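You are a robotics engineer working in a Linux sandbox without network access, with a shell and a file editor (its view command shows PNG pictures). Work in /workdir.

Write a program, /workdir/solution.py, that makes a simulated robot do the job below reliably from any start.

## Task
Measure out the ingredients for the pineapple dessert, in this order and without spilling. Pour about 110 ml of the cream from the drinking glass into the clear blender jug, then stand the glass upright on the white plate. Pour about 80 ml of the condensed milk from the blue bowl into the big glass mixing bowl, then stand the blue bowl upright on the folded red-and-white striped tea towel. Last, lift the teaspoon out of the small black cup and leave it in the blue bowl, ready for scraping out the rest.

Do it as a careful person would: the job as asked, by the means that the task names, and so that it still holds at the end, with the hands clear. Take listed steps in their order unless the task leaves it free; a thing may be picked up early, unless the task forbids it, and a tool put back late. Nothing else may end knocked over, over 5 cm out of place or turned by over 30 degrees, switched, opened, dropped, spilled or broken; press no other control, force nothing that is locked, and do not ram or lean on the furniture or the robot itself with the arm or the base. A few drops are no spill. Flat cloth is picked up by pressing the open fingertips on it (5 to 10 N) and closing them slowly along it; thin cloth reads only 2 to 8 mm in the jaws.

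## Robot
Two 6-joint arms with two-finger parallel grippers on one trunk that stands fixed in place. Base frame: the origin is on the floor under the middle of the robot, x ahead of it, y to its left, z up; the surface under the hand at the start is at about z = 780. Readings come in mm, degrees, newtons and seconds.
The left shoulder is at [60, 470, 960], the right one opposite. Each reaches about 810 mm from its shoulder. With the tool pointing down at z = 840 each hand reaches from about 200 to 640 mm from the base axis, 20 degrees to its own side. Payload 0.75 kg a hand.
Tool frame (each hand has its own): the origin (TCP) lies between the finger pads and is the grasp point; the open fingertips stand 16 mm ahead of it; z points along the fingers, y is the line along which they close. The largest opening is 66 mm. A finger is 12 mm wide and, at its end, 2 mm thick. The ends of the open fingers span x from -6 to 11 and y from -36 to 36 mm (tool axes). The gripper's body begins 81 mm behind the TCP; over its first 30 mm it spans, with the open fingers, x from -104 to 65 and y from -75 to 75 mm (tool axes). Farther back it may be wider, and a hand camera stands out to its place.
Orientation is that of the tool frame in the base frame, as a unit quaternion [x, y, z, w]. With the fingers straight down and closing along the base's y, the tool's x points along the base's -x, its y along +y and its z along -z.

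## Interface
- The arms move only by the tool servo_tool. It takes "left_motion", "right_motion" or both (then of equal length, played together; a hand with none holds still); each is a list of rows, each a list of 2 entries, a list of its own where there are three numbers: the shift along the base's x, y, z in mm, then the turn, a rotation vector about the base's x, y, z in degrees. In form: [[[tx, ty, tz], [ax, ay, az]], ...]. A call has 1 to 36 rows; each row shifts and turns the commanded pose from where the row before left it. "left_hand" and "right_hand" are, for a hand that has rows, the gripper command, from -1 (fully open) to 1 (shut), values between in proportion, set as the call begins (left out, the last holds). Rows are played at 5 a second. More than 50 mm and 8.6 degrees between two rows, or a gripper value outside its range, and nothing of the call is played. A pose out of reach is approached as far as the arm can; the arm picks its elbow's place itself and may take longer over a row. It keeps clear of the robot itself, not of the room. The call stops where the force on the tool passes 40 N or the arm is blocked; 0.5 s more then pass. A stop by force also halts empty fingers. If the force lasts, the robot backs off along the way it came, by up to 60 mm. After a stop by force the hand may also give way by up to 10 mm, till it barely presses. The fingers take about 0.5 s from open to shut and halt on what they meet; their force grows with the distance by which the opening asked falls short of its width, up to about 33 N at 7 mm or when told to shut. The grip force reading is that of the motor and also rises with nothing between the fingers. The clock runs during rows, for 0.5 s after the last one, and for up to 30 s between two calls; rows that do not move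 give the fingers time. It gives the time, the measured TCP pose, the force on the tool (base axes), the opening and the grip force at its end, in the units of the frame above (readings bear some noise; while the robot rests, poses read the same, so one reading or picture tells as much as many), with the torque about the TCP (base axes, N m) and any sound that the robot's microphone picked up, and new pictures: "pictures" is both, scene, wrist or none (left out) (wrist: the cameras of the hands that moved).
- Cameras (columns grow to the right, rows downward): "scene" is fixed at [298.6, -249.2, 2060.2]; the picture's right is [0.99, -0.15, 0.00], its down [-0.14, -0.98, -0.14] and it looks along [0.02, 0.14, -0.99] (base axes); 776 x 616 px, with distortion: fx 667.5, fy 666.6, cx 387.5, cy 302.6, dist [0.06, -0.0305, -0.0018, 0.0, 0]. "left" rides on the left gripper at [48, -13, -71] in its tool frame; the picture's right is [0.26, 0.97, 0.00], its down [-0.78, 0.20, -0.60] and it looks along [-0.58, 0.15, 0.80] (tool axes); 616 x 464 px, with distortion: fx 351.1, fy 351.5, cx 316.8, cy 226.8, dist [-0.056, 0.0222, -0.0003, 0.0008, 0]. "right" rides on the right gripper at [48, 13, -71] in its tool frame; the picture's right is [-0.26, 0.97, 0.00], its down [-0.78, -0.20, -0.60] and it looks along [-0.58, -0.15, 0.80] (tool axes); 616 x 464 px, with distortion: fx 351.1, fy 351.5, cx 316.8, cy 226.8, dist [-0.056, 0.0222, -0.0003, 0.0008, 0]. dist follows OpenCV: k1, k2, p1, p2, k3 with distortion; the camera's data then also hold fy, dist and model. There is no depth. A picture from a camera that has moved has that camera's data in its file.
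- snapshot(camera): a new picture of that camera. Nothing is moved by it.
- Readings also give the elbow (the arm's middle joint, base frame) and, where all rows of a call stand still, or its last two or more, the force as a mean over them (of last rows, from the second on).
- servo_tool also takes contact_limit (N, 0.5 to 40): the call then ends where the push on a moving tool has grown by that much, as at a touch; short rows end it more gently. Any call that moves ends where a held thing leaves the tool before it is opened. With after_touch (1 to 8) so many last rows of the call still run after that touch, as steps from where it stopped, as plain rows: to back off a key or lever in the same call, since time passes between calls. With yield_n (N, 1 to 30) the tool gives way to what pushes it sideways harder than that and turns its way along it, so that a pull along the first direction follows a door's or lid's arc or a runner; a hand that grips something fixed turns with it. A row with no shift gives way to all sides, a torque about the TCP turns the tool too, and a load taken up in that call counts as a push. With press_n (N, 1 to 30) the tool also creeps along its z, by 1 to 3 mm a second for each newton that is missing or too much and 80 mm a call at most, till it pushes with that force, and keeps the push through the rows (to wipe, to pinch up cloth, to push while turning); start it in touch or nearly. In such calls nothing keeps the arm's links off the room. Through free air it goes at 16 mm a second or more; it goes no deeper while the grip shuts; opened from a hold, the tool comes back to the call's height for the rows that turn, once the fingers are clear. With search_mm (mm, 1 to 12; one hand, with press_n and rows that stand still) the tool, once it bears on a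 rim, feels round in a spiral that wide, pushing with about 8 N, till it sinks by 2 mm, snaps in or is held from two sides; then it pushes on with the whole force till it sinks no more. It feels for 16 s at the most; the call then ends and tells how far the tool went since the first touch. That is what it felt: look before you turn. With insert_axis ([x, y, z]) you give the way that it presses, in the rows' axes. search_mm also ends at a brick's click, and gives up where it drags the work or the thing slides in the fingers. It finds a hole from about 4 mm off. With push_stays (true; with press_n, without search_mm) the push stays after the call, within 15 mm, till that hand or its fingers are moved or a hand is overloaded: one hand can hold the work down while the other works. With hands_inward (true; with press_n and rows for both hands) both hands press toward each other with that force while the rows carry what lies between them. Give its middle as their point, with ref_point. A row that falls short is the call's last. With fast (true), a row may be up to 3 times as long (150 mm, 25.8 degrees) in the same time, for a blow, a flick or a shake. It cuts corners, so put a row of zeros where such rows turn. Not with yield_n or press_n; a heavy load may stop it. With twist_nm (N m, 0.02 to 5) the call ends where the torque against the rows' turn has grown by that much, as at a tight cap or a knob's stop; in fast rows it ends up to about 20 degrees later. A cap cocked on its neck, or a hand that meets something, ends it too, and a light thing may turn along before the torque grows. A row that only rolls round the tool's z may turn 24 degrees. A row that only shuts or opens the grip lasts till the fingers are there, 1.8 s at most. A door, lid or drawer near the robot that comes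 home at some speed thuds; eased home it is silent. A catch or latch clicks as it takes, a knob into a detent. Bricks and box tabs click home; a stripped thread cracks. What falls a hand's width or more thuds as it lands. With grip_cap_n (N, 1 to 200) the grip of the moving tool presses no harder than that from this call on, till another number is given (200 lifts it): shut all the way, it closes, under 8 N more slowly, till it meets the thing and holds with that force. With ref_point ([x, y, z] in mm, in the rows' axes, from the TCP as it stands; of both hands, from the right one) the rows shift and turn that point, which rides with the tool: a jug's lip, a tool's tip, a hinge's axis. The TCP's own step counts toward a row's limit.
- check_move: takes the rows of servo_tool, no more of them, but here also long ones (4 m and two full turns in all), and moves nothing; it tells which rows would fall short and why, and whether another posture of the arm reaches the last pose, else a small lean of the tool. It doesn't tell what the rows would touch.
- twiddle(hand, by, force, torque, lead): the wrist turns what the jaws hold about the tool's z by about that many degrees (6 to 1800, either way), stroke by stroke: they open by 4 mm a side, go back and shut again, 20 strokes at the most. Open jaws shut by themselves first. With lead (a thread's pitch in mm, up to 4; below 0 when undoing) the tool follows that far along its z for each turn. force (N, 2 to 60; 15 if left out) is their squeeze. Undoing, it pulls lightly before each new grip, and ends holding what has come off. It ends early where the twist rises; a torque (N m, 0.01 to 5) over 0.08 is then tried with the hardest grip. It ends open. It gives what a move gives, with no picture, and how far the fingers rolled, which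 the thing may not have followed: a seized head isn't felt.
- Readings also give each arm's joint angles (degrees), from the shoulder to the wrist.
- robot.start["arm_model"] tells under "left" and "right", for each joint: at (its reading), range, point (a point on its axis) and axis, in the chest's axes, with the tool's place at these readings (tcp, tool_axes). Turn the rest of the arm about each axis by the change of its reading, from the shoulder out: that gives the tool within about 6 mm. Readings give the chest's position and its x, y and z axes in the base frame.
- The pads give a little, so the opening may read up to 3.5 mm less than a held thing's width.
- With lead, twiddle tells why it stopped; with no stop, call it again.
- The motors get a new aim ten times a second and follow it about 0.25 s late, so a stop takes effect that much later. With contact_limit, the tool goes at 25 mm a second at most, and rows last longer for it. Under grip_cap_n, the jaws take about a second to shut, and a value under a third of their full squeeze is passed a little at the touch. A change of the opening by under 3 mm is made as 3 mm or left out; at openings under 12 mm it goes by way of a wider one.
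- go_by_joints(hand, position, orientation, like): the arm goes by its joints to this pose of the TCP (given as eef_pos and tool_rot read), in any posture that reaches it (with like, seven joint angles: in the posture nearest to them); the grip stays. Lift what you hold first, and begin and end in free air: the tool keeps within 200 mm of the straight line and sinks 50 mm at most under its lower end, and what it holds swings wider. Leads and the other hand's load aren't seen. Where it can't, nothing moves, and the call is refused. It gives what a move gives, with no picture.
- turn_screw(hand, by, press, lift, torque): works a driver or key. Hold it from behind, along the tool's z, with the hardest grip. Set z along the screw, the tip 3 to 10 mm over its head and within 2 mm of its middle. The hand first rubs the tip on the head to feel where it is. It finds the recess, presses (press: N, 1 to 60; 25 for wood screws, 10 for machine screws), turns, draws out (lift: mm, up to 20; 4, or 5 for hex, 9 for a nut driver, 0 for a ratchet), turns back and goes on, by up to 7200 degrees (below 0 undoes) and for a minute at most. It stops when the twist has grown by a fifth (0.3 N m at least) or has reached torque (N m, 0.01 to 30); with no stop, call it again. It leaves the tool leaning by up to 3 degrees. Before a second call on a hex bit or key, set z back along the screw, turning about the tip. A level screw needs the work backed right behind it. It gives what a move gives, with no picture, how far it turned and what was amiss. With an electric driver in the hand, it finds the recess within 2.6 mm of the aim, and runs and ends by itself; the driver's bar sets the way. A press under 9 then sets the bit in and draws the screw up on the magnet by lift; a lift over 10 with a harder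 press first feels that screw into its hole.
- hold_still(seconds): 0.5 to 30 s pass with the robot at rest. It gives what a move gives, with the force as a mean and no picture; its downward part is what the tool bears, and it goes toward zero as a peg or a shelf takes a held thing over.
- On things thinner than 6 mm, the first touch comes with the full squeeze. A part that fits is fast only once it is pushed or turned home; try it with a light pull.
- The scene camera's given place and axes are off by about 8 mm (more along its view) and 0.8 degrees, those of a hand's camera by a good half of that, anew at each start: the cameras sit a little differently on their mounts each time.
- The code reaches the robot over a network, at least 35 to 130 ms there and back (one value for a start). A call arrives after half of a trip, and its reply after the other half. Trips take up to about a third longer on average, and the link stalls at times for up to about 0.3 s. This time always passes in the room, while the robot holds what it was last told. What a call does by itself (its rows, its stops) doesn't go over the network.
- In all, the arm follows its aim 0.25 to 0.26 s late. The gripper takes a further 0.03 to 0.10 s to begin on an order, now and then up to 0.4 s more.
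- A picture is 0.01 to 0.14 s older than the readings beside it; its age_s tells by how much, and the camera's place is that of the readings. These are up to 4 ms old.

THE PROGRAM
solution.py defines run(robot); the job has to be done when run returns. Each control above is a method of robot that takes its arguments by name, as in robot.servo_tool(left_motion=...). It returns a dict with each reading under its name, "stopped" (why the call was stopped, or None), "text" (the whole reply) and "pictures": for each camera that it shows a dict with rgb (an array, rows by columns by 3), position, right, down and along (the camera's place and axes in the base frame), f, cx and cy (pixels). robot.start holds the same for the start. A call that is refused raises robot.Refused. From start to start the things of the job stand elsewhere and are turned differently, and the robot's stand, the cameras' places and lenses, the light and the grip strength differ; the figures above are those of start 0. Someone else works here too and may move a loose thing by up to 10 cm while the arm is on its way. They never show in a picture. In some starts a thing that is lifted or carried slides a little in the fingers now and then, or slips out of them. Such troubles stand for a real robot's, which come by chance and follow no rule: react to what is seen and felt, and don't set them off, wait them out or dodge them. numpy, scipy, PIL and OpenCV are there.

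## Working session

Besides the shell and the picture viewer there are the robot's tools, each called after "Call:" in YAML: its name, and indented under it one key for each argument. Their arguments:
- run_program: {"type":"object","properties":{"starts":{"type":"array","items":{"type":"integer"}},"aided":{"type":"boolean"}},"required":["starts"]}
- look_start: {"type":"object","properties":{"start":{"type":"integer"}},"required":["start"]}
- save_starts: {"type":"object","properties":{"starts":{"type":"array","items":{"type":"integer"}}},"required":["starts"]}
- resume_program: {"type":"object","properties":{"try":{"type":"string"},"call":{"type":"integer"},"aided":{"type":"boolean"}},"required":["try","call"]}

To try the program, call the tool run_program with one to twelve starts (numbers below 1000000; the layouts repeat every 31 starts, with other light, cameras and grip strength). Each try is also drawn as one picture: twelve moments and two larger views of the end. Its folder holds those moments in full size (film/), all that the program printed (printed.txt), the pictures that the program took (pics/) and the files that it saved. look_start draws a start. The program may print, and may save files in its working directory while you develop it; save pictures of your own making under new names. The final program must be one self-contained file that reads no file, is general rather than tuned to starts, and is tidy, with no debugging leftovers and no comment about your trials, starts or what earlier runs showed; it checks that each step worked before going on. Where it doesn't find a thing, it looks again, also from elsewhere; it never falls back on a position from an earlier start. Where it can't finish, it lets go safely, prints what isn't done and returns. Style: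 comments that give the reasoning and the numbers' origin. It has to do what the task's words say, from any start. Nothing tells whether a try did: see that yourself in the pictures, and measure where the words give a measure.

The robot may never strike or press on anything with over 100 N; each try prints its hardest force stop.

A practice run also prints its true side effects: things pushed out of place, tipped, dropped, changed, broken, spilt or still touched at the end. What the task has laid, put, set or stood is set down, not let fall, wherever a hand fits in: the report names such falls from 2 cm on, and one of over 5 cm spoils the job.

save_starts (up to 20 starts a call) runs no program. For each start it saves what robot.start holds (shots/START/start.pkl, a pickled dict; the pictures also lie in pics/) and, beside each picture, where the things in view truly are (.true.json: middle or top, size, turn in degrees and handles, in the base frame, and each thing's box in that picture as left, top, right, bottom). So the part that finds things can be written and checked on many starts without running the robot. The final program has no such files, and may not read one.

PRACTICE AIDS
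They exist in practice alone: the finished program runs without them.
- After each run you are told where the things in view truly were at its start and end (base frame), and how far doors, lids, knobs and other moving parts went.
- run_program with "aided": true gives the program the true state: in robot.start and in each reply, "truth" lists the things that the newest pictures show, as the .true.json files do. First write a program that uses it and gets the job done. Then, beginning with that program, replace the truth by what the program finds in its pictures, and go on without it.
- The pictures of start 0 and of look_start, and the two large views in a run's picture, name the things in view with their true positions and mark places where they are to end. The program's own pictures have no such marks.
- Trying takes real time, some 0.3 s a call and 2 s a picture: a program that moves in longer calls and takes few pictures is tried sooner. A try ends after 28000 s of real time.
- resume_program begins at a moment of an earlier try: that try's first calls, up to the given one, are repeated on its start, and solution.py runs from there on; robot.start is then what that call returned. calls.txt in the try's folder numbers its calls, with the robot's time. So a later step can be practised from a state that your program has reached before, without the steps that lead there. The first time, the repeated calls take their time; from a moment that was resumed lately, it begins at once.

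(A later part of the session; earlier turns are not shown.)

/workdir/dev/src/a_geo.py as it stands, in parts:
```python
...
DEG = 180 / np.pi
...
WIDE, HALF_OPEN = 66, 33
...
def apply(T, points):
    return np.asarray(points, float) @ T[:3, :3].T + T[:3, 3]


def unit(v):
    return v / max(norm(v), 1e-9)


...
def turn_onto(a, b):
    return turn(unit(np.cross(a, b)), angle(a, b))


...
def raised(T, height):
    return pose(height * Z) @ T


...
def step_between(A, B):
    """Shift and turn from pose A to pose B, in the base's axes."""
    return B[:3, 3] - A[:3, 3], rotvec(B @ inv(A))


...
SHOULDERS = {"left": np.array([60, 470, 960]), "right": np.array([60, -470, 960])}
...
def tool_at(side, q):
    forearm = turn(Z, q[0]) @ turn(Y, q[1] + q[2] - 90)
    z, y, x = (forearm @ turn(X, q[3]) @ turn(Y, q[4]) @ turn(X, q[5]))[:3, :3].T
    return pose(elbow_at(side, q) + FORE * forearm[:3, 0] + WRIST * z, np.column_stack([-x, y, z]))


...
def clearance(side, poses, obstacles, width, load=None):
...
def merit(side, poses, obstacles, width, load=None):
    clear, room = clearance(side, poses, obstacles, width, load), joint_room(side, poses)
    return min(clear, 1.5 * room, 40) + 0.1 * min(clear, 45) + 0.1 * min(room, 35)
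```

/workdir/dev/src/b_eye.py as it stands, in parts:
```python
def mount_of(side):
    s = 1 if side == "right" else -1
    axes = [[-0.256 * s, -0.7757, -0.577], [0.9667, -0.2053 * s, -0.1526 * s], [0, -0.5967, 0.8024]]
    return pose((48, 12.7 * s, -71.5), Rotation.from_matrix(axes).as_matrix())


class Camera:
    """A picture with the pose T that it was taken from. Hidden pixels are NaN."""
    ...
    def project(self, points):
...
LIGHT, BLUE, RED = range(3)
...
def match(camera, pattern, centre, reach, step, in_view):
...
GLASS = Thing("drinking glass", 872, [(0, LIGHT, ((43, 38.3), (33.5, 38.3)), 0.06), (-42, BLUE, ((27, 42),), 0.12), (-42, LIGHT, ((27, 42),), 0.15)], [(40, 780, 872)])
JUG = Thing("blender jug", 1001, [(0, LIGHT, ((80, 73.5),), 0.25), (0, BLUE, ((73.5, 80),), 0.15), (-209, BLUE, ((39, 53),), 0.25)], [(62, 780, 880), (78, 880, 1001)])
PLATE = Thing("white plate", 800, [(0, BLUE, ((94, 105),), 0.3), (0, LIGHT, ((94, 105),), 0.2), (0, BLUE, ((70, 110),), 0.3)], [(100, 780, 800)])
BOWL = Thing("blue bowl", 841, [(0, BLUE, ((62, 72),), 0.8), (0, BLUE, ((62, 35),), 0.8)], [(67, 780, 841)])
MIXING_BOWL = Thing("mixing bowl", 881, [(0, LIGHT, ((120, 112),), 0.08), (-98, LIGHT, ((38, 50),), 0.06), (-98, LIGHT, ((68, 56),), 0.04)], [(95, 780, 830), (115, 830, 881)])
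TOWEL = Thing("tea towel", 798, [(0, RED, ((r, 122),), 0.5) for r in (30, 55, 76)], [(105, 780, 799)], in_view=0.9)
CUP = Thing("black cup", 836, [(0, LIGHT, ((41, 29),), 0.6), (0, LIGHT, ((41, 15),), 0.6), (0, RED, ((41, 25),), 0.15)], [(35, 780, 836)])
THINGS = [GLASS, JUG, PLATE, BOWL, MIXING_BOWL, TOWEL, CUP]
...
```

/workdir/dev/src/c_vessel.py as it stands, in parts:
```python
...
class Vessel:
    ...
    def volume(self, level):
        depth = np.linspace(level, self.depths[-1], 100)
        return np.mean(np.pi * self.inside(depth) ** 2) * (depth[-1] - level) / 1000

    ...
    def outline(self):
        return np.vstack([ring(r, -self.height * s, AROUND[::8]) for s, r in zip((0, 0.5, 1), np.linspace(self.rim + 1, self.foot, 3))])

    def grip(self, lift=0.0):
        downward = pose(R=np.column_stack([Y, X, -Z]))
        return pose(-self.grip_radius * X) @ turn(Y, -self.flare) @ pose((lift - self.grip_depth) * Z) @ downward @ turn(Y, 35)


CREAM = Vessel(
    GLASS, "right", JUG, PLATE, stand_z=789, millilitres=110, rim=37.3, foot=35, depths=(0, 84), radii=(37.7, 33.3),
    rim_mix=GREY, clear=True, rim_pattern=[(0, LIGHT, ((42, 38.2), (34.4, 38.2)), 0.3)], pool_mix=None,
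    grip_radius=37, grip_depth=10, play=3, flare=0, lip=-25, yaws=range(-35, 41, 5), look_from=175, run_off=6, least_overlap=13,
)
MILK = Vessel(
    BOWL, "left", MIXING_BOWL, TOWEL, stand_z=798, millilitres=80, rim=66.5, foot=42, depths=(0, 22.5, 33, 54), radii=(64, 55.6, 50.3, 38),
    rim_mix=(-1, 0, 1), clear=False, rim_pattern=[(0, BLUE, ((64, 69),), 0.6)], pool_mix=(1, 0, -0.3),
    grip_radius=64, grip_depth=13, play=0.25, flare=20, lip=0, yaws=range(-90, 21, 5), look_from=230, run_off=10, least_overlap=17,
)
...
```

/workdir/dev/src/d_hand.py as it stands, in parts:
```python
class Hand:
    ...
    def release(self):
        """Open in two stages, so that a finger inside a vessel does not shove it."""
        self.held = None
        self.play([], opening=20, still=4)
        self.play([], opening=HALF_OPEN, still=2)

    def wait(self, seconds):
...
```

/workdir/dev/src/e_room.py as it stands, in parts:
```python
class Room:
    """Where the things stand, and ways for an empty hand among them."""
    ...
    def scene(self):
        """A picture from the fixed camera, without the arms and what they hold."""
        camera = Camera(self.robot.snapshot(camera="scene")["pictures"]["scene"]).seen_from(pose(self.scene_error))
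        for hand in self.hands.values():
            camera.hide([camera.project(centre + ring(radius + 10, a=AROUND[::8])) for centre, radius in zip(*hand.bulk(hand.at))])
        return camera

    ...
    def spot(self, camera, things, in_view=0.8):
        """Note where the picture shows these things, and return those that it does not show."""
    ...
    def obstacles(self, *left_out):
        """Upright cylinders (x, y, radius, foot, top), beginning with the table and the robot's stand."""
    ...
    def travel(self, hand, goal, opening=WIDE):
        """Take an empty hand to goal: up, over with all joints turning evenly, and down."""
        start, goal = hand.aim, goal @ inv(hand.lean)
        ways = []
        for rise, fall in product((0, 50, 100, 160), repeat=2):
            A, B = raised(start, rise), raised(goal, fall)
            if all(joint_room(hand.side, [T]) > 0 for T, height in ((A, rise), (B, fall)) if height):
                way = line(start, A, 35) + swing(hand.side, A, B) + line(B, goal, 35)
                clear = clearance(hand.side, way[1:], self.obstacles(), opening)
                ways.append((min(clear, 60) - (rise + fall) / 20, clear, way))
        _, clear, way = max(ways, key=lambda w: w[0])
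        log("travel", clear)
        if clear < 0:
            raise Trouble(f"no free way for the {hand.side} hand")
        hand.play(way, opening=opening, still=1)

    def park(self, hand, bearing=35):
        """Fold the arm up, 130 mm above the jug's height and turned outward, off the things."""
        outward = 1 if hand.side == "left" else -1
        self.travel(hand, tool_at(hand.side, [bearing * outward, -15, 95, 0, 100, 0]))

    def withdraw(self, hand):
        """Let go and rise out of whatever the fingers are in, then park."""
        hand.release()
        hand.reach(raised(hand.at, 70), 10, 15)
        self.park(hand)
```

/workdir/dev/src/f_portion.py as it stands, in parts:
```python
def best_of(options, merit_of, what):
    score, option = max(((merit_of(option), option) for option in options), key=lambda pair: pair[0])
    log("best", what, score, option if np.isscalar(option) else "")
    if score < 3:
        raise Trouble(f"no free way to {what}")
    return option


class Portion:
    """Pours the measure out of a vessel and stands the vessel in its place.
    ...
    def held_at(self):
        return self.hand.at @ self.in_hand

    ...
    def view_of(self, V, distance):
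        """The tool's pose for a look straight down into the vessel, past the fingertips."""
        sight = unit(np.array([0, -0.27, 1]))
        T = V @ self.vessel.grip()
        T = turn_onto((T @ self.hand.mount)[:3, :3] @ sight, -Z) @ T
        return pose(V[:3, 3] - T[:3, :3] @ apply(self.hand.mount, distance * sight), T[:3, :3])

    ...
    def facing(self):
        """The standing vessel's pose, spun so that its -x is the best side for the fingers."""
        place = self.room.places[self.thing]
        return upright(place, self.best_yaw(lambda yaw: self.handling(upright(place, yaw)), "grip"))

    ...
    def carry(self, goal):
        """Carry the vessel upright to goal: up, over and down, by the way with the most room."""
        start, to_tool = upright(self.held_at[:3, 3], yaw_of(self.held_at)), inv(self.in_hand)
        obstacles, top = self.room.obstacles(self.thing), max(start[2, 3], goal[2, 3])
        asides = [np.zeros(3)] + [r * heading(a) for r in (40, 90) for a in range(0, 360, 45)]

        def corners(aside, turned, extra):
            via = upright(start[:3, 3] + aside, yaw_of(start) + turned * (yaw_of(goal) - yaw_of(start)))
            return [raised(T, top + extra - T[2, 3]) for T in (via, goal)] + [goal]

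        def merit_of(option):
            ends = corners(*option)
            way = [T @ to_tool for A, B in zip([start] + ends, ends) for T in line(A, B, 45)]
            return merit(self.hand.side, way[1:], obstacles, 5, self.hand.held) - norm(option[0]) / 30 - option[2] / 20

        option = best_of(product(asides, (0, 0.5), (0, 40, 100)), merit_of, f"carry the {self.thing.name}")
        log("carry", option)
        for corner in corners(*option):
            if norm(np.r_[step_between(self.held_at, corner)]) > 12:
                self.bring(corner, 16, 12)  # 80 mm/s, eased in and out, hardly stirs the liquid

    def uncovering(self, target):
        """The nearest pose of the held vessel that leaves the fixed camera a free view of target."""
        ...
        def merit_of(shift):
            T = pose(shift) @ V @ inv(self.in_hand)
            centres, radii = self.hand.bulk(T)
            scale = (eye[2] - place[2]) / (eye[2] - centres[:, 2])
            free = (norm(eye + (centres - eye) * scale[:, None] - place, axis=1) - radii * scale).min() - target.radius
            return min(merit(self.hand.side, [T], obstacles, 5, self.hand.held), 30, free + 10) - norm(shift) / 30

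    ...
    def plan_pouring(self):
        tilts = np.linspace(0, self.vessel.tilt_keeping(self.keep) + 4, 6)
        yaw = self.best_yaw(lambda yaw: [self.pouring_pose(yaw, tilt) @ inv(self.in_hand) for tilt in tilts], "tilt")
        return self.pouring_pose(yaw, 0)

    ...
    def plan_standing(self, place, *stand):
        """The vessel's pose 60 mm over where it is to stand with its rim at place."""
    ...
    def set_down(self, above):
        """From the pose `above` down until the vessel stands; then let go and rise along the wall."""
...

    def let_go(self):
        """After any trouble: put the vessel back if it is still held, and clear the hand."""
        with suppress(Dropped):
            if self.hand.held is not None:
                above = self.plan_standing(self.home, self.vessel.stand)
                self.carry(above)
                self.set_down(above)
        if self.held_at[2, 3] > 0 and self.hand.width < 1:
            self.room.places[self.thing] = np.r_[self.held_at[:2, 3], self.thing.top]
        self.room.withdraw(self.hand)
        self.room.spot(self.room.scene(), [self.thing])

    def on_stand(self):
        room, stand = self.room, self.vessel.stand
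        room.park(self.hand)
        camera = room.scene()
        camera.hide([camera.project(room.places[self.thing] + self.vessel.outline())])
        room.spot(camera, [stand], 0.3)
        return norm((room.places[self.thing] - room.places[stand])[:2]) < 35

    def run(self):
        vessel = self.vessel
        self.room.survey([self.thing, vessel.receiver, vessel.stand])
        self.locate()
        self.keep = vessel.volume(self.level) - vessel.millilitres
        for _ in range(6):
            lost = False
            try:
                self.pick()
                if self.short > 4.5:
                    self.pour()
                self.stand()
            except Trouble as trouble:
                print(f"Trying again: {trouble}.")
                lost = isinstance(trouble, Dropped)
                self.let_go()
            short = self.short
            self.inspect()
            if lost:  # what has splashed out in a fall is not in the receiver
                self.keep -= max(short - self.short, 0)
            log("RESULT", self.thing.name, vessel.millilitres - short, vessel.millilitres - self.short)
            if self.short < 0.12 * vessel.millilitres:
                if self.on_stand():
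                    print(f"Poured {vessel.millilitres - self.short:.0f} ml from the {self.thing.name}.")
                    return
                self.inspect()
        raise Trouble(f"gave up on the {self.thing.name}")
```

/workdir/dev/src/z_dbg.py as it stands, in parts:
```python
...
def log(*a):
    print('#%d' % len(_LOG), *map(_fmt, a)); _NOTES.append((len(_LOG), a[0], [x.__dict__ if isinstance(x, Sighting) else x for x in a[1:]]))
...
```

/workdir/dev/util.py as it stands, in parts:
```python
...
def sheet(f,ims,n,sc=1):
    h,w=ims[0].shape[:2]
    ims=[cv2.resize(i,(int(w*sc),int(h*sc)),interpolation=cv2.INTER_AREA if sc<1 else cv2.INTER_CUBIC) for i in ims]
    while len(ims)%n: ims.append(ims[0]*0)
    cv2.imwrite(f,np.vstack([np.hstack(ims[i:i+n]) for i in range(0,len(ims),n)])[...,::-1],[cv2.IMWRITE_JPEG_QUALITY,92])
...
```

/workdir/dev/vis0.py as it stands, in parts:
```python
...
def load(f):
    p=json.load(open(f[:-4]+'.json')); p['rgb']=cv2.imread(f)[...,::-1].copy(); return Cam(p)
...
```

```bash
cd /workdir/dev; python3 - <<'EOF'
p='/workdir/dev/src/b_eye.py'; s=open(p).read()
s=s.replace("[(35, 780, 836)])","[(35, 780, 836), (70, 850, 890)])")
open(p,'w').write(s)
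p='/workdir/dev/src/d_hand.py'; s=open(p).read()
s=s.replace('''        self.play([], opening=20, still=4)
        self.play([], opening=HALF_OPEN, still=2)
''','''        for opening in (20, HALF_OPEN):
            if self.width < opening - 3:
                self.play([], opening=opening, still=3)
''')
open(p,'w').write(s)
p='/workdir/dev/src/f_portion.py'; s=open(p).read()
a=s.index("    def let_go(self):"); b=s.index("    def on_stand(self):")
s=s[:a]+'''    def let_go(self, dropped):
        """After any trouble: put the vessel back if it is still held, and clear the hand."""
        try:
            if self.hand.held is not None:
                above = self.plan_standing(self.home, self.vessel.stand)
                self.carry(above)
                self.set_down(above)
        except Dropped:
            dropped = True
        if dropped:  # it has landed somewhere below; the cameras tell where
            self.room.places[self.thing] = np.r_[self.held_at[:2, 3], self.thing.top]
        self.room.withdraw(self.hand)
        self.room.spot(self.room.scene(), [self.thing])

'''+s[b:]
s=s.replace("self.let_go()","self.let_go(lost)")
open(p,'w').write(s)
EOF
cat > lay.py <<'EOF'
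from util import *
class FH(Hand):
    def __init__(s,side): s.side=side; s.mount=mount_of(side); s.lean=np.eye(4); s.held=None; s.width=66; s.reading=s.aim=tool_at(side,[35*(1 if side=='left' else -1),-15,95,0,100,0])
    def play(s,aims,**k):
        if len(aims): s.reading=s.aim=aims[-1]
class FR:
    start={'pictures':{'scene':{'position':[298.6,-249.2,2060.2]}}}
def lay(n):
    T={t['name']:t for t in json.load(open(f'/workdir/shots/{n}/pics/000_scene.true.json'))['things']}
    j=Room.__new__(Room); j.robot=FR; j.hands={s:FH(s) for s in SHOULDERS}; c=lambda k:np.array(T[k]['centre'])
    h=np.array(T['blender jug']['handles'][0])-c('blender jug'); j.handle=np.arctan2(h[1],h[0])*DEG
    P={JUG:c('blender jug'),PLATE:c('side plate'),MIXING_BOWL:c('glass mixing bowl'),TOWEL:c('folded tea towel'),BOWL:c('blue bowl'),CUP:c('teaspoon')+[6,-29,0],GLASS:c('drinking glass')}
    j.places={k:np.r_[v[:2],k.top] for k,v in P.items()}
    return j,T
EOF
cat > t16.py <<'EOF'
from lay import *
import util
for n in range(31):
    room,T=lay(n); out=[]
    def lg(*a):
        if a[0]=='best': out.append('%s %.0f %s'%(a[1][:4],a[2],a[3]))
        if a[0]=='travel': out.append('tr %.0f'%a[1])
    util.log=lg; t=time.time()
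    for v in (CREAM,MILK):
        p=Portion(room,v); h=p.hand
        try:
            V=p.facing(); far=p.view_of(V,290); out.append('far %.0f'%merit(v.side,[far],room.obstacles(),66)); room.travel(h,far)
            h.play([raised(V,35)@v.grip()]); h.width=5; h.held=apply(p.in_hand,v.outline()); p.keep=v.volume(v.depths[-1]*.4)-v.millilitres; p.home=V[:3,3]
            g=p.plan_pouring(); p.carry(g); p.carry(p.uncovering(v.receiver)); p.carry(g)
            g=p.plan_standing(np.r_[room.places[v.stand][:2],v.stand_z+v.height],v.stand); p.carry(g); u=p.uncovering(v.stand); out.append(str(u[:3,3]-g[:3,3])); p.carry(u); p.carry(g)
            room.places[v.thing]=g[:3,3]-60*Z; h.held=None; h.width=33; h.play([raised(g,-60)@v.grip(60)])
            V=p.facing(); far=p.view_of(V,290); out.append('far %.0f'%merit(v.side,[far],room.obstacles(),66)); room.travel(h,far); room.park(h)
        except Trouble as e: out.append('!!!!'+str(e))
        out.append('\n   ')
    print(n,'%.1fs'%(time.time()-t),' | '.join(out).rstrip())
EOF
python3 t16.py
```

```text
0 1.7s grip 48 -15 | far 48 | tr 137 | tilt 48 -20 | carr 39  | unco 25  | carr 30  | carr 36  | set  48 10 | carr 31  | unco 25  | [   0. -140.   70.] | carr 47  | carr 47  | grip 48 10 | far 48 | tr 72 | tr 186 | 
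    | grip -11 -45 | !!!!no free way to grip the blue bowl |
1 3.3s grip 48 -10 | far 48 | tr 184 | tilt 48 -5 | carr 39  | unco 25  | carr 31  | carr 36  | set  48 15 | carr 38  | unco 24  | [190.   0.   0.] | carr 48  | carr 48  | grip 48 15 | far 48 | tr 72 | tr 186 | 
    | grip 4 -50 | far -9 | tr 35 | tilt 48 -35 | carr 13  | unco 26  | carr 48  | carr 39  | set  26 -60 | carr 46  | unco 25  | [ 70.  121.2  70. ] | carr 48  | carr 48  | grip 26 -60 | far 38 | tr 69 | tr 98 |
2 3.4s grip 48 -5 | far 48 | tr 129 | tilt 48 -5 | carr 39  | unco 25  | carr 31  | carr 36  | set  48 15 | carr 45  | unco 24  | [190.   0.   0.] | carr 48  | carr 48  | grip 48 15 | far 48 | tr 72 | tr 182 | 
    | grip 4 -50 | far -9 | tr 35 | tilt 48 -35 | carr 13  | unco 26  | carr 48  | carr 39  | set  26 -60 | carr 46  | unco 25  | [ 70.  121.2  70. ] | carr 48  | carr 48  | grip 26 -60 | far 38 | tr 69 | tr 98 |
3 1.8s grip 48 0 | far 48 | tr 118 | tilt 48 -5 | carr 39  | unco 25  | carr 36  | carr 37  | set  48 10 | carr 29  | unco 25  | [   0. -140.   70.] | carr 47  | carr 47  | grip 48 10 | far 48 | tr 72 | tr 186 | 
    | grip -1 -75 | !!!!no free way to grip the blue bowl |
4 3.3s grip 48 -15 | far 40 | tr 152 | tilt 48 -5 | carr 38  | unco 25  | carr 32  | carr 36  | set  48 20 | carr 38  | unco 24  | [190.   0.   0.] | carr 48  | carr 48  | grip 48 20 | far 48 | tr 72 | tr 186 | 
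    | grip 17 -50 | far -8 | tr 92 | tilt 48 -35 | carr 37  | unco 26  | carr 48  | carr 39  | set  26 -60 | carr 46  | unco 25  | [ 70.  121.2  70. ] | carr 48  | carr 48  | grip 26 -60 | far 38 | tr 69 | tr 121 |
5 1.8s grip 48 -20 | far 43 | tr 162 | tilt 48 -10 | carr 38  | unco 25  | carr 38  | carr 38  | set  48 -15 | carr 45  | unco 25  | [   0. -140.   70.] | carr 48  | carr 48  | grip 48 -15 | far 48 | tr 72 | tr 186 | 
    | grip -11 -45 | !!!!no free way to grip the blue bowl |
6 1.8s grip 48 -5 | far 48 | tr 139 | tilt 48 -5 | carr 39  | unco 25  | carr 36  | carr 37  | set  48 0 | carr 37  | unco 25  | [   0. -140.   70.] | carr 47  | carr 48  | grip 48 0 | far 48 | tr 72 | tr 186 | 
    | grip -12 -40 | !!!!no free way to grip the blue bowl |
7 3.2s grip 48 -10 | far 30 | tr 164 | tilt 48 -5 | carr 38  | unco 25  | carr 31  | carr 36  | set  48 10 | carr 45  | unco 24  | [190.   0.   0.] | carr 48  | carr 48  | grip 48 10 | far 48 | tr 72 | tr 186 | 
    | grip 4 -50 | far -9 | tr 35 | tilt 48 -30 | carr 13  | unco 26  | carr 48  | carr 39  | set  26 -60 | carr 46  | unco 25  | [ 70.  121.2  70. ] | carr 48  | carr 48  | grip 26 -60 | far 38 | tr 69 | tr 98 |
8 1.8s grip 48 -10 | far 48 | tr 179 | tilt 48 -5 | carr 39  | unco 25  | carr 36  | carr 37  | set  48 0 | carr 30  | unco 25  | [ -70.  -121.2   70. ] | carr 44  | carr 46  | grip 48 0 | far 48 | tr 72 | tr 186 | 
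    | grip -12 -40 | !!!!no free way to grip the blue bowl |
9 1.7s grip 48 -15 | far 48 | tr 186 | tilt 48 -5 | carr 39  | unco 25  | carr 36  | carr 37  | set  48 15 | carr 33  | unco 24  | [190.   0.   0.] | carr 48  | carr 48  | grip 48 15 | far 48 | tr 72 | tr 186 | 
    | grip -1 -75 | !!!!no free way to grip the blue bowl |
10 3.3s grip 48 -20 | far 39 | tr 186 | tilt 48 -5 | carr 38  | unco 25  | carr 31  | carr 36  | set  48 -10 | carr 45  | unco 25  | [  70.  -121.2   70. ] | carr 48  | carr 48  | grip 48 -10 | far 48 | tr 72 | tr 186 | 
    | grip 4 -50 | far -9 | tr 35 | tilt 48 -35 | carr 13  | unco 26  | carr 48  | carr 39  | set  26 -60 | carr 46  | unco 25  | [ 70.  121.2  70. ] | carr 48  | carr 48  | grip 26 -60 | far 38 | tr 69 | tr 98 |
11 3.2s grip 48 -15 | far 48 | tr 186 | tilt 48 -5 | carr 39  | unco 25  | carr 31  | carr 36  | set  48 15 | carr 34  | unco 24  | [190.   0.   0.] | carr 48  | carr 48  | grip 48 15 | far 48 | tr 72 | tr 186 | 
    | grip 4 -50 | far -9 | tr 35 | tilt 48 -30 | carr 20  | unco 26  | carr 48  | carr 39  | set  26 -60 | carr 46  | unco 25  | [ 70.  121.2  70. ] | carr 48  | carr 48  | grip 26 -60 | far 38 | tr 69 | tr 98 |
12 3.2s grip 48 -5 | far 48 | tr 186 | tilt 48 -5 | carr 39  | unco 25  | carr 31  | carr 36  | set  48 15 | carr 39  | unco 24  | [190.   0.   0.] | carr 48  | carr 48  | grip 48 15 | far 48 | tr 72 | tr 186 | 
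    | grip 4 -50 | far -9 | tr 35 | tilt 47 -25 | carr 19  | unco 26  | carr 48  | carr 38  | set  26 -60 | carr 46  | unco 25  | [ 70.  121.2  70. ] | carr 48  | carr 48  | grip 26 -60 | far 38 | tr 69 | tr 98 |
13 3.3s grip 48 -20 | far 29 | tr 186 | tilt 48 0 | carr 38  | unco 25  | carr 46  | carr 39  | set  48 -10 | carr 45  | unco 25  | [  70.  -121.2   70. ] | carr 48  | carr 48  | grip 48 -10 | far 48 | tr 72 | tr 186 | 
    | grip 17 -50 | far -8 | tr 90 | tilt 48 -35 | carr 37  | unco 26  | carr 48  | carr 39  | set  26 -60 | carr 46  | unco 25  | [ 70.  121.2  70. ] | carr 48  | carr 48  | grip 26 -60 | far 38 | tr 69 | tr 95 |
14 1.7s grip 48 -10 | far 48 | tr 181 | tilt 48 -5 | carr 39  | unco 25  | carr 36  | carr 37  | set  48 15 | carr 38  | unco 24  | [190.   0.   0.] | carr 48  | carr 48  | grip 48 15 | far 48 | tr 72 | tr 186 | 
    | grip -1 -75 | !!!!no free way to grip the blue bowl |
15 3.3s grip 48 -15 | far 48 | tr 186 | tilt 48 -5 | carr 39  | unco 25  | carr 31  | carr 36  | set  48 10 | carr 35  | unco 24  | [   0. -140.   70.] | carr 47  | carr 47  | grip 48 10 | far 48 | tr 72 | tr 186 | 
    | grip 4 -50 | far -9 | tr 35 | tilt 48 -30 | carr 15  | unco 26  | carr 48  | carr 39  | set  26 -60 | carr 46  | unco 25  | [ 70.  121.2  70. ] | carr 48  | carr 48  | grip 26 -60 | far 38 | tr 69 | tr 98 |
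16 1.7s grip 48 -20 | far 22 | tr 186 | tilt 48 -5 | carr 37  | unco 25  | carr 39  | carr 38  | set  48 -5 | carr 45  | unco 24  | [ -95.  -164.5    0. ] | carr 48  | carr 48  | grip 48 -5 | far 48 | tr 72 | tr 186 | 
    | grip -10 -65 | !!!!no free way to grip the blue bowl |
17 3.1s grip 48 -15 | far 48 | tr 186 | tilt 48 -5 | carr 39  | unco 25  | carr 32  | carr 36  | set  48 5 | carr 38  | unco 24  | [   0. -140.   70.] | carr 48  | carr 48  | grip 48 5 | far 48 | tr 72 | tr 186 | 
    | grip 33 -60 | far -8 | tr 99 | tilt 48 -30 | carr 37  | unco 26  | carr 48  | carr 39  | set  26 -60 | carr 46  | unco 25  | [ 70.  121.2  70. ] | carr 48  | carr 48  | grip 26 -60 | far 38 | tr 69 | tr 125 |
18 3.2s grip 48 -15 | far 48 | tr 186 | tilt 48 -5 | carr 39  | unco 25  | carr 38  | carr 38  | set  48 20 | carr 38  | unco 24  | [190.   0.   0.] | carr 48  | carr 48  | grip 48 20 | far 48 | tr 72 | tr 186 | 
    | grip 33 -60 | far -8 | tr 81 | tilt 48 -30 | carr 37  | unco 26  | carr 48  | carr 39  | set  26 -60 | carr 46  | unco 25  | [ 70.  121.2  70. ] | carr 48  | carr 48  | grip 26 -60 | far 38 | tr 69 | tr 106 |
19 3.2s grip 48 -15 | far 48 | tr 186 | tilt 48 -5 | carr 39  | unco 25  | carr 37  | carr 38  | set  48 20 | carr 34  | unco 24  | [190.   0.   0.] | carr 48  | carr 48  | grip 48 20 | far 48 | tr 72 | tr 186 | 
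    | grip 17 -50 | far -8 | tr 98 | tilt 48 -35 | carr 37  | unco 26  | carr 48  | carr 39  | set  26 -60 | carr 46  | unco 25  | [ 70.  121.2  70. ] | carr 48  | carr 48  | grip 26 -60 | far 38 | tr 69 | tr 117 |
20 3.6s grip 48 -15 | far 48 | tr 186 | tilt 48 -5 | carr 39  | unco 25  | carr 31  | carr 36  | set  48 15 | carr 34  | unco 24  | [190.   0.   0.] | carr 48  | carr 48  | grip 48 15 | far 48 | tr 72 | tr 186 | 
    | grip 4 -50 | far -9 | tr 35 | tilt 48 -35 | carr 13  | unco 26  | carr 48  | carr 39  | set  26 -60 | carr 46  | unco 25  | [ 70.  121.2  70. ] | carr 48  | carr 48  | grip 26 -60 | far 38 | tr 69 | tr 98 |
21 3.6s grip 48 -15 | far 47 | tr 186 | tilt 48 -5 | carr 39  | unco 25  | carr 31  | carr 36  | set  48 15 | carr 37  | unco 24  | [190.   0.   0.] | carr 48  | carr 48  | grip 48 15 | far 48 | tr 72 | tr 186 | 
    | grip 4 -50 | far -9 | tr 35 | tilt 48 -35 | carr 13  | unco 26  | carr 48  | carr 39  | set  26 -60 | carr 46  | unco 25  | [ 70.  121.2  70. ] | carr 48  | carr 48  | grip 26 -60 | far 38 | tr 69 | tr 98 |
22 3.5s grip 48 -10 | far 48 | tr 186 | tilt 48 -5 | carr 39  | unco 25  | carr 31  | carr 36  | set  48 10 | carr 42  | unco 24  | [190.   0.   0.] | carr 48  | carr 48  | grip 48 10 | far 48 | tr 72 | tr 186 | 
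    | grip 4 -50 | far -9 | tr 35 | tilt 48 -35 | carr 13  | unco 26  | carr 48  | carr 39  | set  26 -60 | carr 46  | unco 25  | [ 70.  121.2  70. ] | carr 48  | carr 48  | grip 26 -60 | far 38 | tr 69 | tr 98 |
23 3.5s grip 48 0 | far 48 | tr 150 | tilt 48 -5 | carr 39  | unco 25  | carr 31  | carr 36  | set  48 15 | carr 44  | unco 24  | [190.   0.   0.] | carr 48  | carr 48  | grip 48 15 | far 48 | tr 72 | tr 186 | 
    | grip 4 -50 | far -9 | tr 35 | tilt 48 -35 | carr 13  | unco 26  | carr 48  | carr 39  | set  26 -60 | carr 46  | unco 25  | [ 70.  121.2  70. ] | carr 48  | carr 48  | grip 26 -60 | far 38 | tr 69 | tr 98 |
24 3.5s grip 48 -5 | far 48 | tr 128 | tilt 48 -5 | carr 39  | unco 25  | carr 31  | carr 36  | set  48 5 | carr 44  | unco 24  | [190.   0.   0.] | carr 48  | carr 48  | grip 48 5 | far 48 | tr 72 | tr 186 | 
    | grip 4 -50 | far -9 | tr 35 | tilt 48 -35 | carr 13  | unco 26  | carr 48  | carr 39  | set  26 -60 | carr 46  | unco 25  | [ 70.  121.2  70. ] | carr 48  | carr 48  | grip 26 -60 | far 38 | tr 69 | tr 98 |
25 3.3s grip 48 -15 | far 48 | tr 186 | tilt 48 -5 | carr 39  | unco 25  | carr 35  | carr 37  | set  48 20 | carr 34  | unco 24  | [190.   0.   0.] | carr 48  | carr 48  | grip 48 20 | far 48 | tr 72 | tr 184 | 
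    | grip 29 -55 | far -8 | tr 106 | tilt 48 -35 | carr 37  | unco 26  | carr 48  | carr 39  | set  26 -60 | carr 46  | unco 25  | [ 70.  121.2  70. ] | carr 48  | carr 48  | grip 26 -60 | far 38 | tr 69 | tr 120 |
26 3.2s grip 48 -15 | far 48 | tr 186 | tilt 48 -5 | carr 39  | unco 25  | carr 31  | carr 36  | set  48 20 | carr 37  | unco 24  | [190.   0.   0.] | carr 48  | carr 48  | grip 48 20 | far 48 | tr 72 | tr 186 | 
    | grip 4 -50 | far -9 | tr 35 | tilt 48 -30 | carr 20  | unco 26  | carr 48  | carr 39  | set  26 -60 | carr 46  | unco 25  | [ 70.  121.2  70. ] | carr 48  | carr 48  | grip 26 -60 | far 38 | tr 69 | tr 98 |
27 3.2s grip 48 -5 | far 48 | tr 124 | tilt 48 -5 | carr 39  | unco 25  | carr 30  | carr 36  | set  48 10 | carr 38  | unco 24  | [190.   0.   0.] | carr 48  | carr 48  | grip 48 10 | far 48 | tr 72 | tr 186 | 
    | grip 33 -60 | far -8 | tr 83 | tilt 48 -30 | carr 37  | unco 26  | carr 48  | carr 39  | set  26 -60 | carr 46  | unco 25  | [ 70.  121.2  70. ] | carr 48  | carr 48  | grip 26 -60 | far 38 | tr 69 | tr 115 |
28 3.3s grip 48 -20 | far 26 | tr 166 | tilt 48 -5 | carr 38  | unco 25  | carr 32  | carr 36  | set  48 0 | carr 46  | unco 24  | [190.   0.   0.] | carr 48  | carr 48  | grip 48 0 | far 48 | tr 72 | tr 180 | 
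    | grip 17 -50 | far -8 | tr 89 | tilt 48 -35 | carr 37  | unco 26  | carr 48  | carr 39  | set  26 -60 | carr 46  | unco 25  | [ 70.  121.2  70. ] | carr 48  | carr 48  | grip 26 -60 | far 38 | tr 69 | tr 122 |
29 3.5s grip 48 -10 | far 48 | tr 186 | tilt 48 -5 | carr 39  | unco 25  | carr 34  | carr 37  | set  48 5 | carr 38  | unco 24  | [190.   0.   0.] | carr 48  | carr 48  | grip 48 5 | far 48 | tr 72 | tr 186 | 
    | grip 33 -60 | far -8 | tr 75 | tilt 48 -30 | carr 37  | unco 26  | carr 48  | carr 39  | set  26 -60 | carr 46  | unco 25  | [ 70.  121.2  70. ] | carr 48  | carr 48  | grip 26 -60 | far 38 | tr 69 | tr 125 |
30 3.4s grip 48 -20 | far 48 | tr 186 | tilt 48 -5 | carr 39  | unco 25  | carr 31  | carr 36  | set  48 0 | carr 45  | unco 24  | [190.   0.   0.] | carr 48  | carr 48  | grip 48 0 | far 48 | tr 72 | tr 186 | 
    | grip 4 -50 | far -9 | tr 35 | tilt 48 -30 | carr 20  | unco 26  | carr 48  | carr 39  | set  26 -60 | carr 46  | unco 25  | [ 70.  121.2  70. ] | carr 48  | carr 48  | grip 26 -60 | far 38 | tr 69 | tr 98 |
```

```bash
cd /workdir/dev; python3 - <<'EOF'
p='/workdir/dev/src/f_portion.py'; s=open(p).read()
s=s.replace('''        """The tool's pose for a look straight down into the vessel, past the fingertips."""
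        sight = unit(np.array([0, -0.27, 1]))
        T = V @ self.vessel.grip()
        T = turn_onto((T @ self.hand.mount)[:3, :3] @ sight, -Z) @ T
''','''        """The tool's pose for a look into the vessel, above the fingertips in the picture."""
        sight = unit(np.array([0, -0.27, 1]))
        T = V @ self.vessel.grip()
        if not self.vessel.flare:  # only from straight above is all of a steep wall in view
            T = turn_onto((T @ self.hand.mount)[:3, :3] @ sight, -Z) @ T
''')
open(p,'w').write(s)
EOF
python3 t16.py | grep -v '^[0-9]' | cut -c1-150 | sort | uniq -c
```

```text
      2     | grip 21 -45 | far 48 | tr 48 | tilt 48 -40 | carr 9  | unco 26  | carr 48  | carr 39  | set  26 -60 | carr 46  | unco 25  | [  0. 140.  70.] | c
      6     | grip 22 -45 | far 48 | tr 48 | tilt 48 -35 | carr 9  | unco 26  | carr 48  | carr 39  | set  26 -55 | carr 46  | unco 25  | [ 70.  121.2  70. ] 
      1     | grip 25 -50 | far 48 | tr 53 | tilt 48 -30 | carr 15  | unco 26  | carr 48  | carr 39  | set  26 -55 | carr 46  | unco 25  | [ 70.  121.2  70. ]
      1     | grip 27 -50 | far 48 | tr 53 | tilt 47 -25 | carr 19  | unco 26  | carr 48  | carr 38  | set  26 -55 | carr 46  | unco 25  | [ 70.  121.2  70. ]
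      1     | grip 27 -50 | far 48 | tr 53 | tilt 48 -30 | carr 20  | unco 26  | carr 48  | carr 39  | set  26 -55 | carr 46  | unco 25  | [ 70.  121.2  70. ]
      1     | grip 28 -45 | far 48 | tr 100 | tilt 48 -35 | carr 37  | unco 26  | carr 48  | carr 39  | set  26 -55 | carr 46  | unco 25  | [ 70.  121.2  70. 
      2     | grip 28 -45 | far 48 | tr 104 | tilt 48 -35 | carr 37  | unco 26  | carr 48  | carr 39  | set  26 -55 | carr 46  | unco 25  | [ 70.  121.2  70. 
      1     | grip 28 -45 | far 48 | tr 123 | tilt 48 -40 | carr 37  | unco 26  | carr 48  | carr 39  | set  26 -60 | carr 46  | unco 25  | [  0. 140.  70.] |
      1     | grip 28 -45 | far 48 | tr 63 | tilt 48 -35 | carr 37  | unco 26  | carr 48  | carr 39  | set  26 -55 | carr 46  | unco 25  | [ 70.  121.2  70. ]
      1     | grip 28 -45 | far 48 | tr 76 | tilt 48 -30 | carr 37  | unco 26  | carr 48  | carr 39  | set  43 -20 | carr 45  | unco 25  | [  0. 140.  70.] | 
      1     | grip 28 -45 | far 48 | tr 97 | tilt 48 -40 | carr 37  | unco 26  | carr 48  | carr 39  | set  26 -60 | carr 46  | unco 25  | [  0. 140.  70.] | 
      1     | grip 31 -55 | far 48 | tr 59 | tilt 48 -35 | carr 13  | unco 26  | carr 48  | carr 39  | set  26 -55 | carr 46  | unco 25  | [ 70.  121.2  70. ]
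      1     | grip 32 -50 | far 48 | tr 117 | tilt 48 -35 | carr 37  | unco 26  | carr 48  | carr 39  | set  26 -55 | carr 46  | unco 25  | [ 70.  121.2  70. 
      1     | grip 33 -55 | far 48 | tr 103 | tilt 48 -30 | carr 37  | unco 26  | carr 48  | carr 39  | set  26 -55 | carr 46  | unco 25  | [ 70.  121.2  70. 
      1     | grip 33 -55 | far 48 | tr 112 | tilt 48 -30 | carr 37  | unco 26  | carr 48  | carr 39  | set  26 -55 | carr 46  | unco 25  | [ 70.  121.2  70. 
      1     | grip 33 -55 | far 48 | tr 116 | tilt 48 -30 | carr 37  | unco 26  | carr 48  | carr 39  | set  26 -55 | carr 46  | unco 25  | [ 70.  121.2  70. 
      1     | grip 33 -55 | far 48 | tr 125 | tilt 48 -30 | carr 37  | unco 26  | carr 48  | carr 39  | set  26 -55 | carr 46  | unco 25  | [ 70.  121.2  70. 
      1     | grip 33 -55 | far 48 | tr 59 | tilt 47 -35 | carr 18  | unco 26  | carr 48  | carr 38  | set  26 -60 | carr 46  | unco 25  | [  0. 140.  70.] | 
      1     | grip 33 -55 | far 48 | tr 59 | tilt 48 -35 | carr 13  | unco 26  | carr 48  | carr 39  | set  26 -55 | carr 46  | unco 25  | [ 70.  121.2  70. ]
      1     | grip 33 -60 | far 48 | tr 64 | tilt 48 -30 | carr 11  | unco 26  | carr 48  | carr 39  | set  26 -55 | carr 46  | unco 25  | [ 70.  121.2  70. ]
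      2     | grip 33 -60 | far 48 | tr 64 | tilt 48 -30 | carr 17  | unco 26  | carr 48  | carr 39  | set  26 -55 | carr 46  | unco 25  | [ 70.  121.2  70. ]
      1     | grip 33 -60 | far 48 | tr 64 | tilt 48 -35 | carr 10  | unco 26  | carr 48  | carr 39  | set  26 -60 | carr 46  | unco 25  | [  0. 140.  70.] | 
      1     | grip 33 -60 | far 48 | tr 64 | tilt 48 -35 | carr 15  | unco 26  | carr 48  | carr 39  | set  26 -60 | carr 46  | unco 25  | [  0. 140.  70.] | 
```

```bash
cd /workdir/dev; python3 - <<'EOF'
p='/workdir/dev/src/f_portion.py'; s=open(p).read()
s=s.replace('''        option = best_of(product(asides, (0, 0.5), (0, 40, 100)), merit_of, f"carry the {self.thing.name}")
        log("carry", option)
''','''        option = max(product(asides, (0, 0.5), (0, 40, 100)), key=merit_of)
        log("carry", option, merit_of(option))
''')
open(p,'w').write(s)
p='/workdir/dev/src/e_room.py'; s=open(p).read()
s=s.replace('''                clear = clearance(hand.side, way[1:], self.obstacles(), opening)
''','''                onward = [T for T in way if norm(step_between(start, T)[0]) > 30] + [goal]
                clear = clearance(hand.side, onward, self.obstacles(), opening)
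''')
open(p,'w').write(s)
EOF
cat > t17.py <<'EOF'
from lay import *
ims=[]
for n in (0,1,2,3,4,5,6,7,8,9,33,35):
    st=pickle.load(open(f'/workdir/shots/{n}/start.pkl','rb')); c=Camera(st['pictures']['scene']); room,T=lay(n)
    u,v=c.project(room.places[CUP]+[60,40,0]).astype(int)
    im=c.rgb[max(v-100,0):v+100,u-110:u+110].astype(np.uint8); im=cv2.resize(im,(440,400),interpolation=cv2.INTER_CUBIC); cv2.putText(im,str(n),(5,20),0,.7,(255,255,0),2); ims.append(im)
sheet('s.jpg',ims,4)
EOF
python3 t17.py
```

```text
(no output)
```

View /workdir/dev/s.jpg

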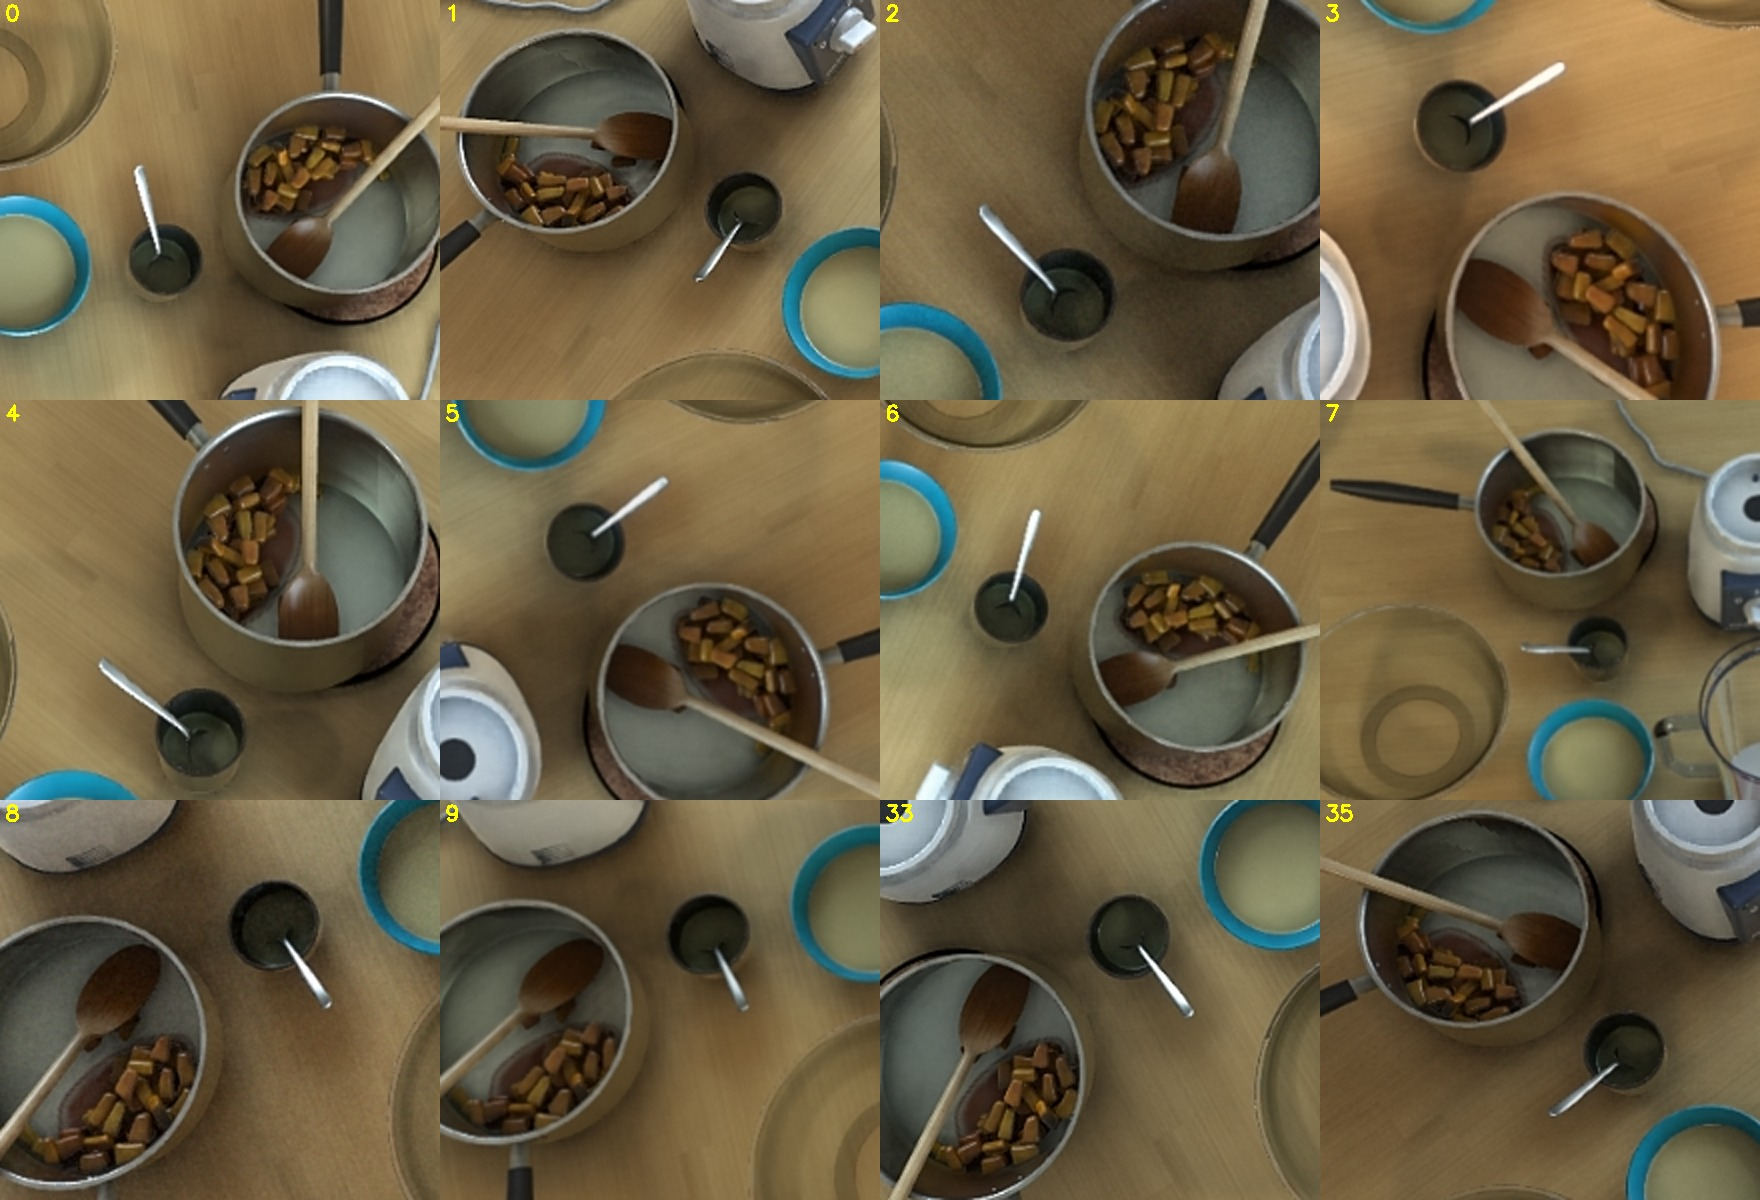

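```bash
cd /workdir/dev; cat > t18.py <<'EOF'
from lay import *
S=[]
for n in range(0,40,2):
    st=pickle.load(open(f'/workdir/shots/{n}/start.pkl','rb')); c=Camera(st['pictures']['scene']); room,T=lay(n)
    cup,sc=match(c,CUP.pattern,room.places[CUP],60,2,.8); S.append((c,cup,sc))
print(np.array([c.T[:3,3] for c,_,_ in S]).T)
for z in (880,900,920):
  for r in (92,95,98,101,104):
    pat=[(0,BLUE,((r,r+9),),0.25),(0,LIGHT,((r,r-7),),0.2)]
    R=[match(c,pat,np.r_[cup[:2]+[142,85],z],50,2,.8) for c,cup,sc in S]
    off=np.array([p-s[1] for (p,_),s in zip(R,S)]); sc=np.array([s for _,s in R])
    print(z,r,np.median(off,0),off.std(0),'%.2f %.2f'%(sc.min(),sc.mean()))
EOF
python3 t18.py
```

```text
[[ 298.6  269.9  156.4  478.9  458.4  121.2   67.9  487.7   36.2  604.7  575.1  203.5  284.5   29.4   -9.9  711.3  312.4  591.4  228.4  481.8]
 [-249.2 -105.7 -218.9 -346.4  275.1 -375.4   38.1 -157.5  -13.1  -18.2  -71.5   79.2   89.6  -69.4  116.3  -53.4 -117.   205.9  -57.    94.4]
 [2060.2 1980.3 1984.1 2050.6 2035.7 2015.  1995.9 2029.1 2001.8 2007.6 2058.3 2026.8 2052.5 2008.6 1984.7 2013.6 2005.8 2017.7 2098.5 2009.7]]
880 92 [157.  35.  44.] [16.1 21.1  0. ] 0.21 0.38
880 95 [157.5  35.   44. ] [16.8 22.6  0. ] 0.21 0.39
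880 98 [158.   35.8  44. ] [2.5 1.2 0. ] 0.30 0.37
880 101 [155.1  37.2  44. ] [4.1 1.7 0. ] 0.29 0.35
880 104 [153.8  39.   44. ] [5.8 1.9 0. ] 0.25 0.31
900 92 [146.   72.1  64. ] [24.6 31.6  0. ] 0.18 0.33
900 95 [152.3  35.7  64. ] [22.1 27.6  0. ] 0.19 0.33
900 98 [149.8  35.8  64. ] [ 7.  25.3  0. ] 0.19 0.32
900 101 [148.8  36.9  64. ] [15.5 15.   0. ] 0.19 0.30
900 104 [148.4  39.2  64. ] [ 7.9 13.5  0. ] 0.20 0.28
920 92 [146.5  70.9  84. ] [21.6 32.6  0. ] 0.18 0.32
920 95 [137.5  42.5  84. ] [26.6 34.8  0. ] 0.17 0.29
920 98 [146.   36.7  84. ] [20.5 23.3  0. ] 0.17 0.28
920 101 [139.6  37.5  84. ] [21.  17.1  0. ] 0.18 0.27
920 104 [138.7  39.1  84. ] [16.5 11.4  0. ] 0.20 0.27
```

```bash
cd /workdir/dev; sed -i 's/\[142,85\]/[150,25]/; s/(880,900,920)/(880,895,910,925)/; s/(92,95,98,101,104)/(86,88,90,92,94,96)/' t18.py; python3 t18.py
```

```text
[[ 298.6  269.9  156.4  478.9  458.4  121.2   67.9  487.7   36.2  604.7  575.1  203.5  284.5   29.4   -9.9  711.3  312.4  591.4  228.4  481.8]
 [-249.2 -105.7 -218.9 -346.4  275.1 -375.4   38.1 -157.5  -13.1  -18.2  -71.5   79.2   89.6  -69.4  116.3  -53.4 -117.   205.9  -57.    94.4]
 [2060.2 1980.3 1984.1 2050.6 2035.7 2015.  1995.9 2029.1 2001.8 2007.6 2058.3 2026.8 2052.5 2008.6 1984.7 2013.6 2005.8 2017.7 2098.5 2009.7]]
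880 86 [149.   30.8  44. ] [7.3 6.3 0. ] 0.36 0.41
880 88 [150.9  30.1  44. ] [5.  4.5 0. ] 0.39 0.47
880 90 [154.7  28.1  44. ] [3.1 2.3 0. ] 0.44 0.71
880 92 [156.7  28.   44. ] [1.8 2.1 0. ] 0.72 0.93
880 94 [157.  29.  44.] [1.5 2.1 0. ] 0.55 0.92
880 96 [158.   29.3  44. ] [1.6 2.9 0. ] 0.43 0.72
895 86 [144.3  27.5  59. ] [7.1 6.  0. ] 0.36 0.44
895 88 [148.   27.5  59. ] [5.6 4.5 0. ] 0.42 0.60
895 90 [149.8  26.7  59. ] [4.4 4.  0. ] 0.63 0.85
895 92 [150.8  26.5  59. ] [4.3 4.1 0. ] 0.71 0.94
895 94 [151.3  26.8  59. ] [4.2 3.8 0. ] 0.49 0.84
895 96 [152.   27.9  59. ] [5.4 5.6 0. ] 0.36 0.52
910 86 [139.3  26.2  74. ] [9.  7.1 0. ] 0.40 0.50
910 88 [144.5  25.3  74. ] [7.7 5.9 0. ] 0.48 0.75
910 90 [144.2  23.5  74. ] [7.1 6.1 0. ] 0.72 0.94
910 92 [144.5  24.8  74. ] [7. 6. 0.] 0.53 0.91
910 94 [146.   25.3  74. ] [7.1 6.5 0. ] 0.39 0.65
910 96 [146.8  23.2  74. ] [8.4 7.6 0. ] 0.35 0.41
925 86 [138.   23.5  89. ] [11.3  8.   0. ] 0.45 0.65
925 88 [138.2  22.5  89. ] [10.2  8.1  0. ] 0.67 0.90
925 90 [138.8  23.   89. ] [9.9 8.1 0. ] 0.61 0.94
925 92 [139.2  23.   89. ] [9.9 8.  0. ] 0.48 0.78
925 94 [141.2  22.2  89. ] [10.9  8.8  0. ] 0.35 0.47
925 96 [138.8  21.1  89. ] [12.9 10.4  0. ] 0.32 0.40
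```

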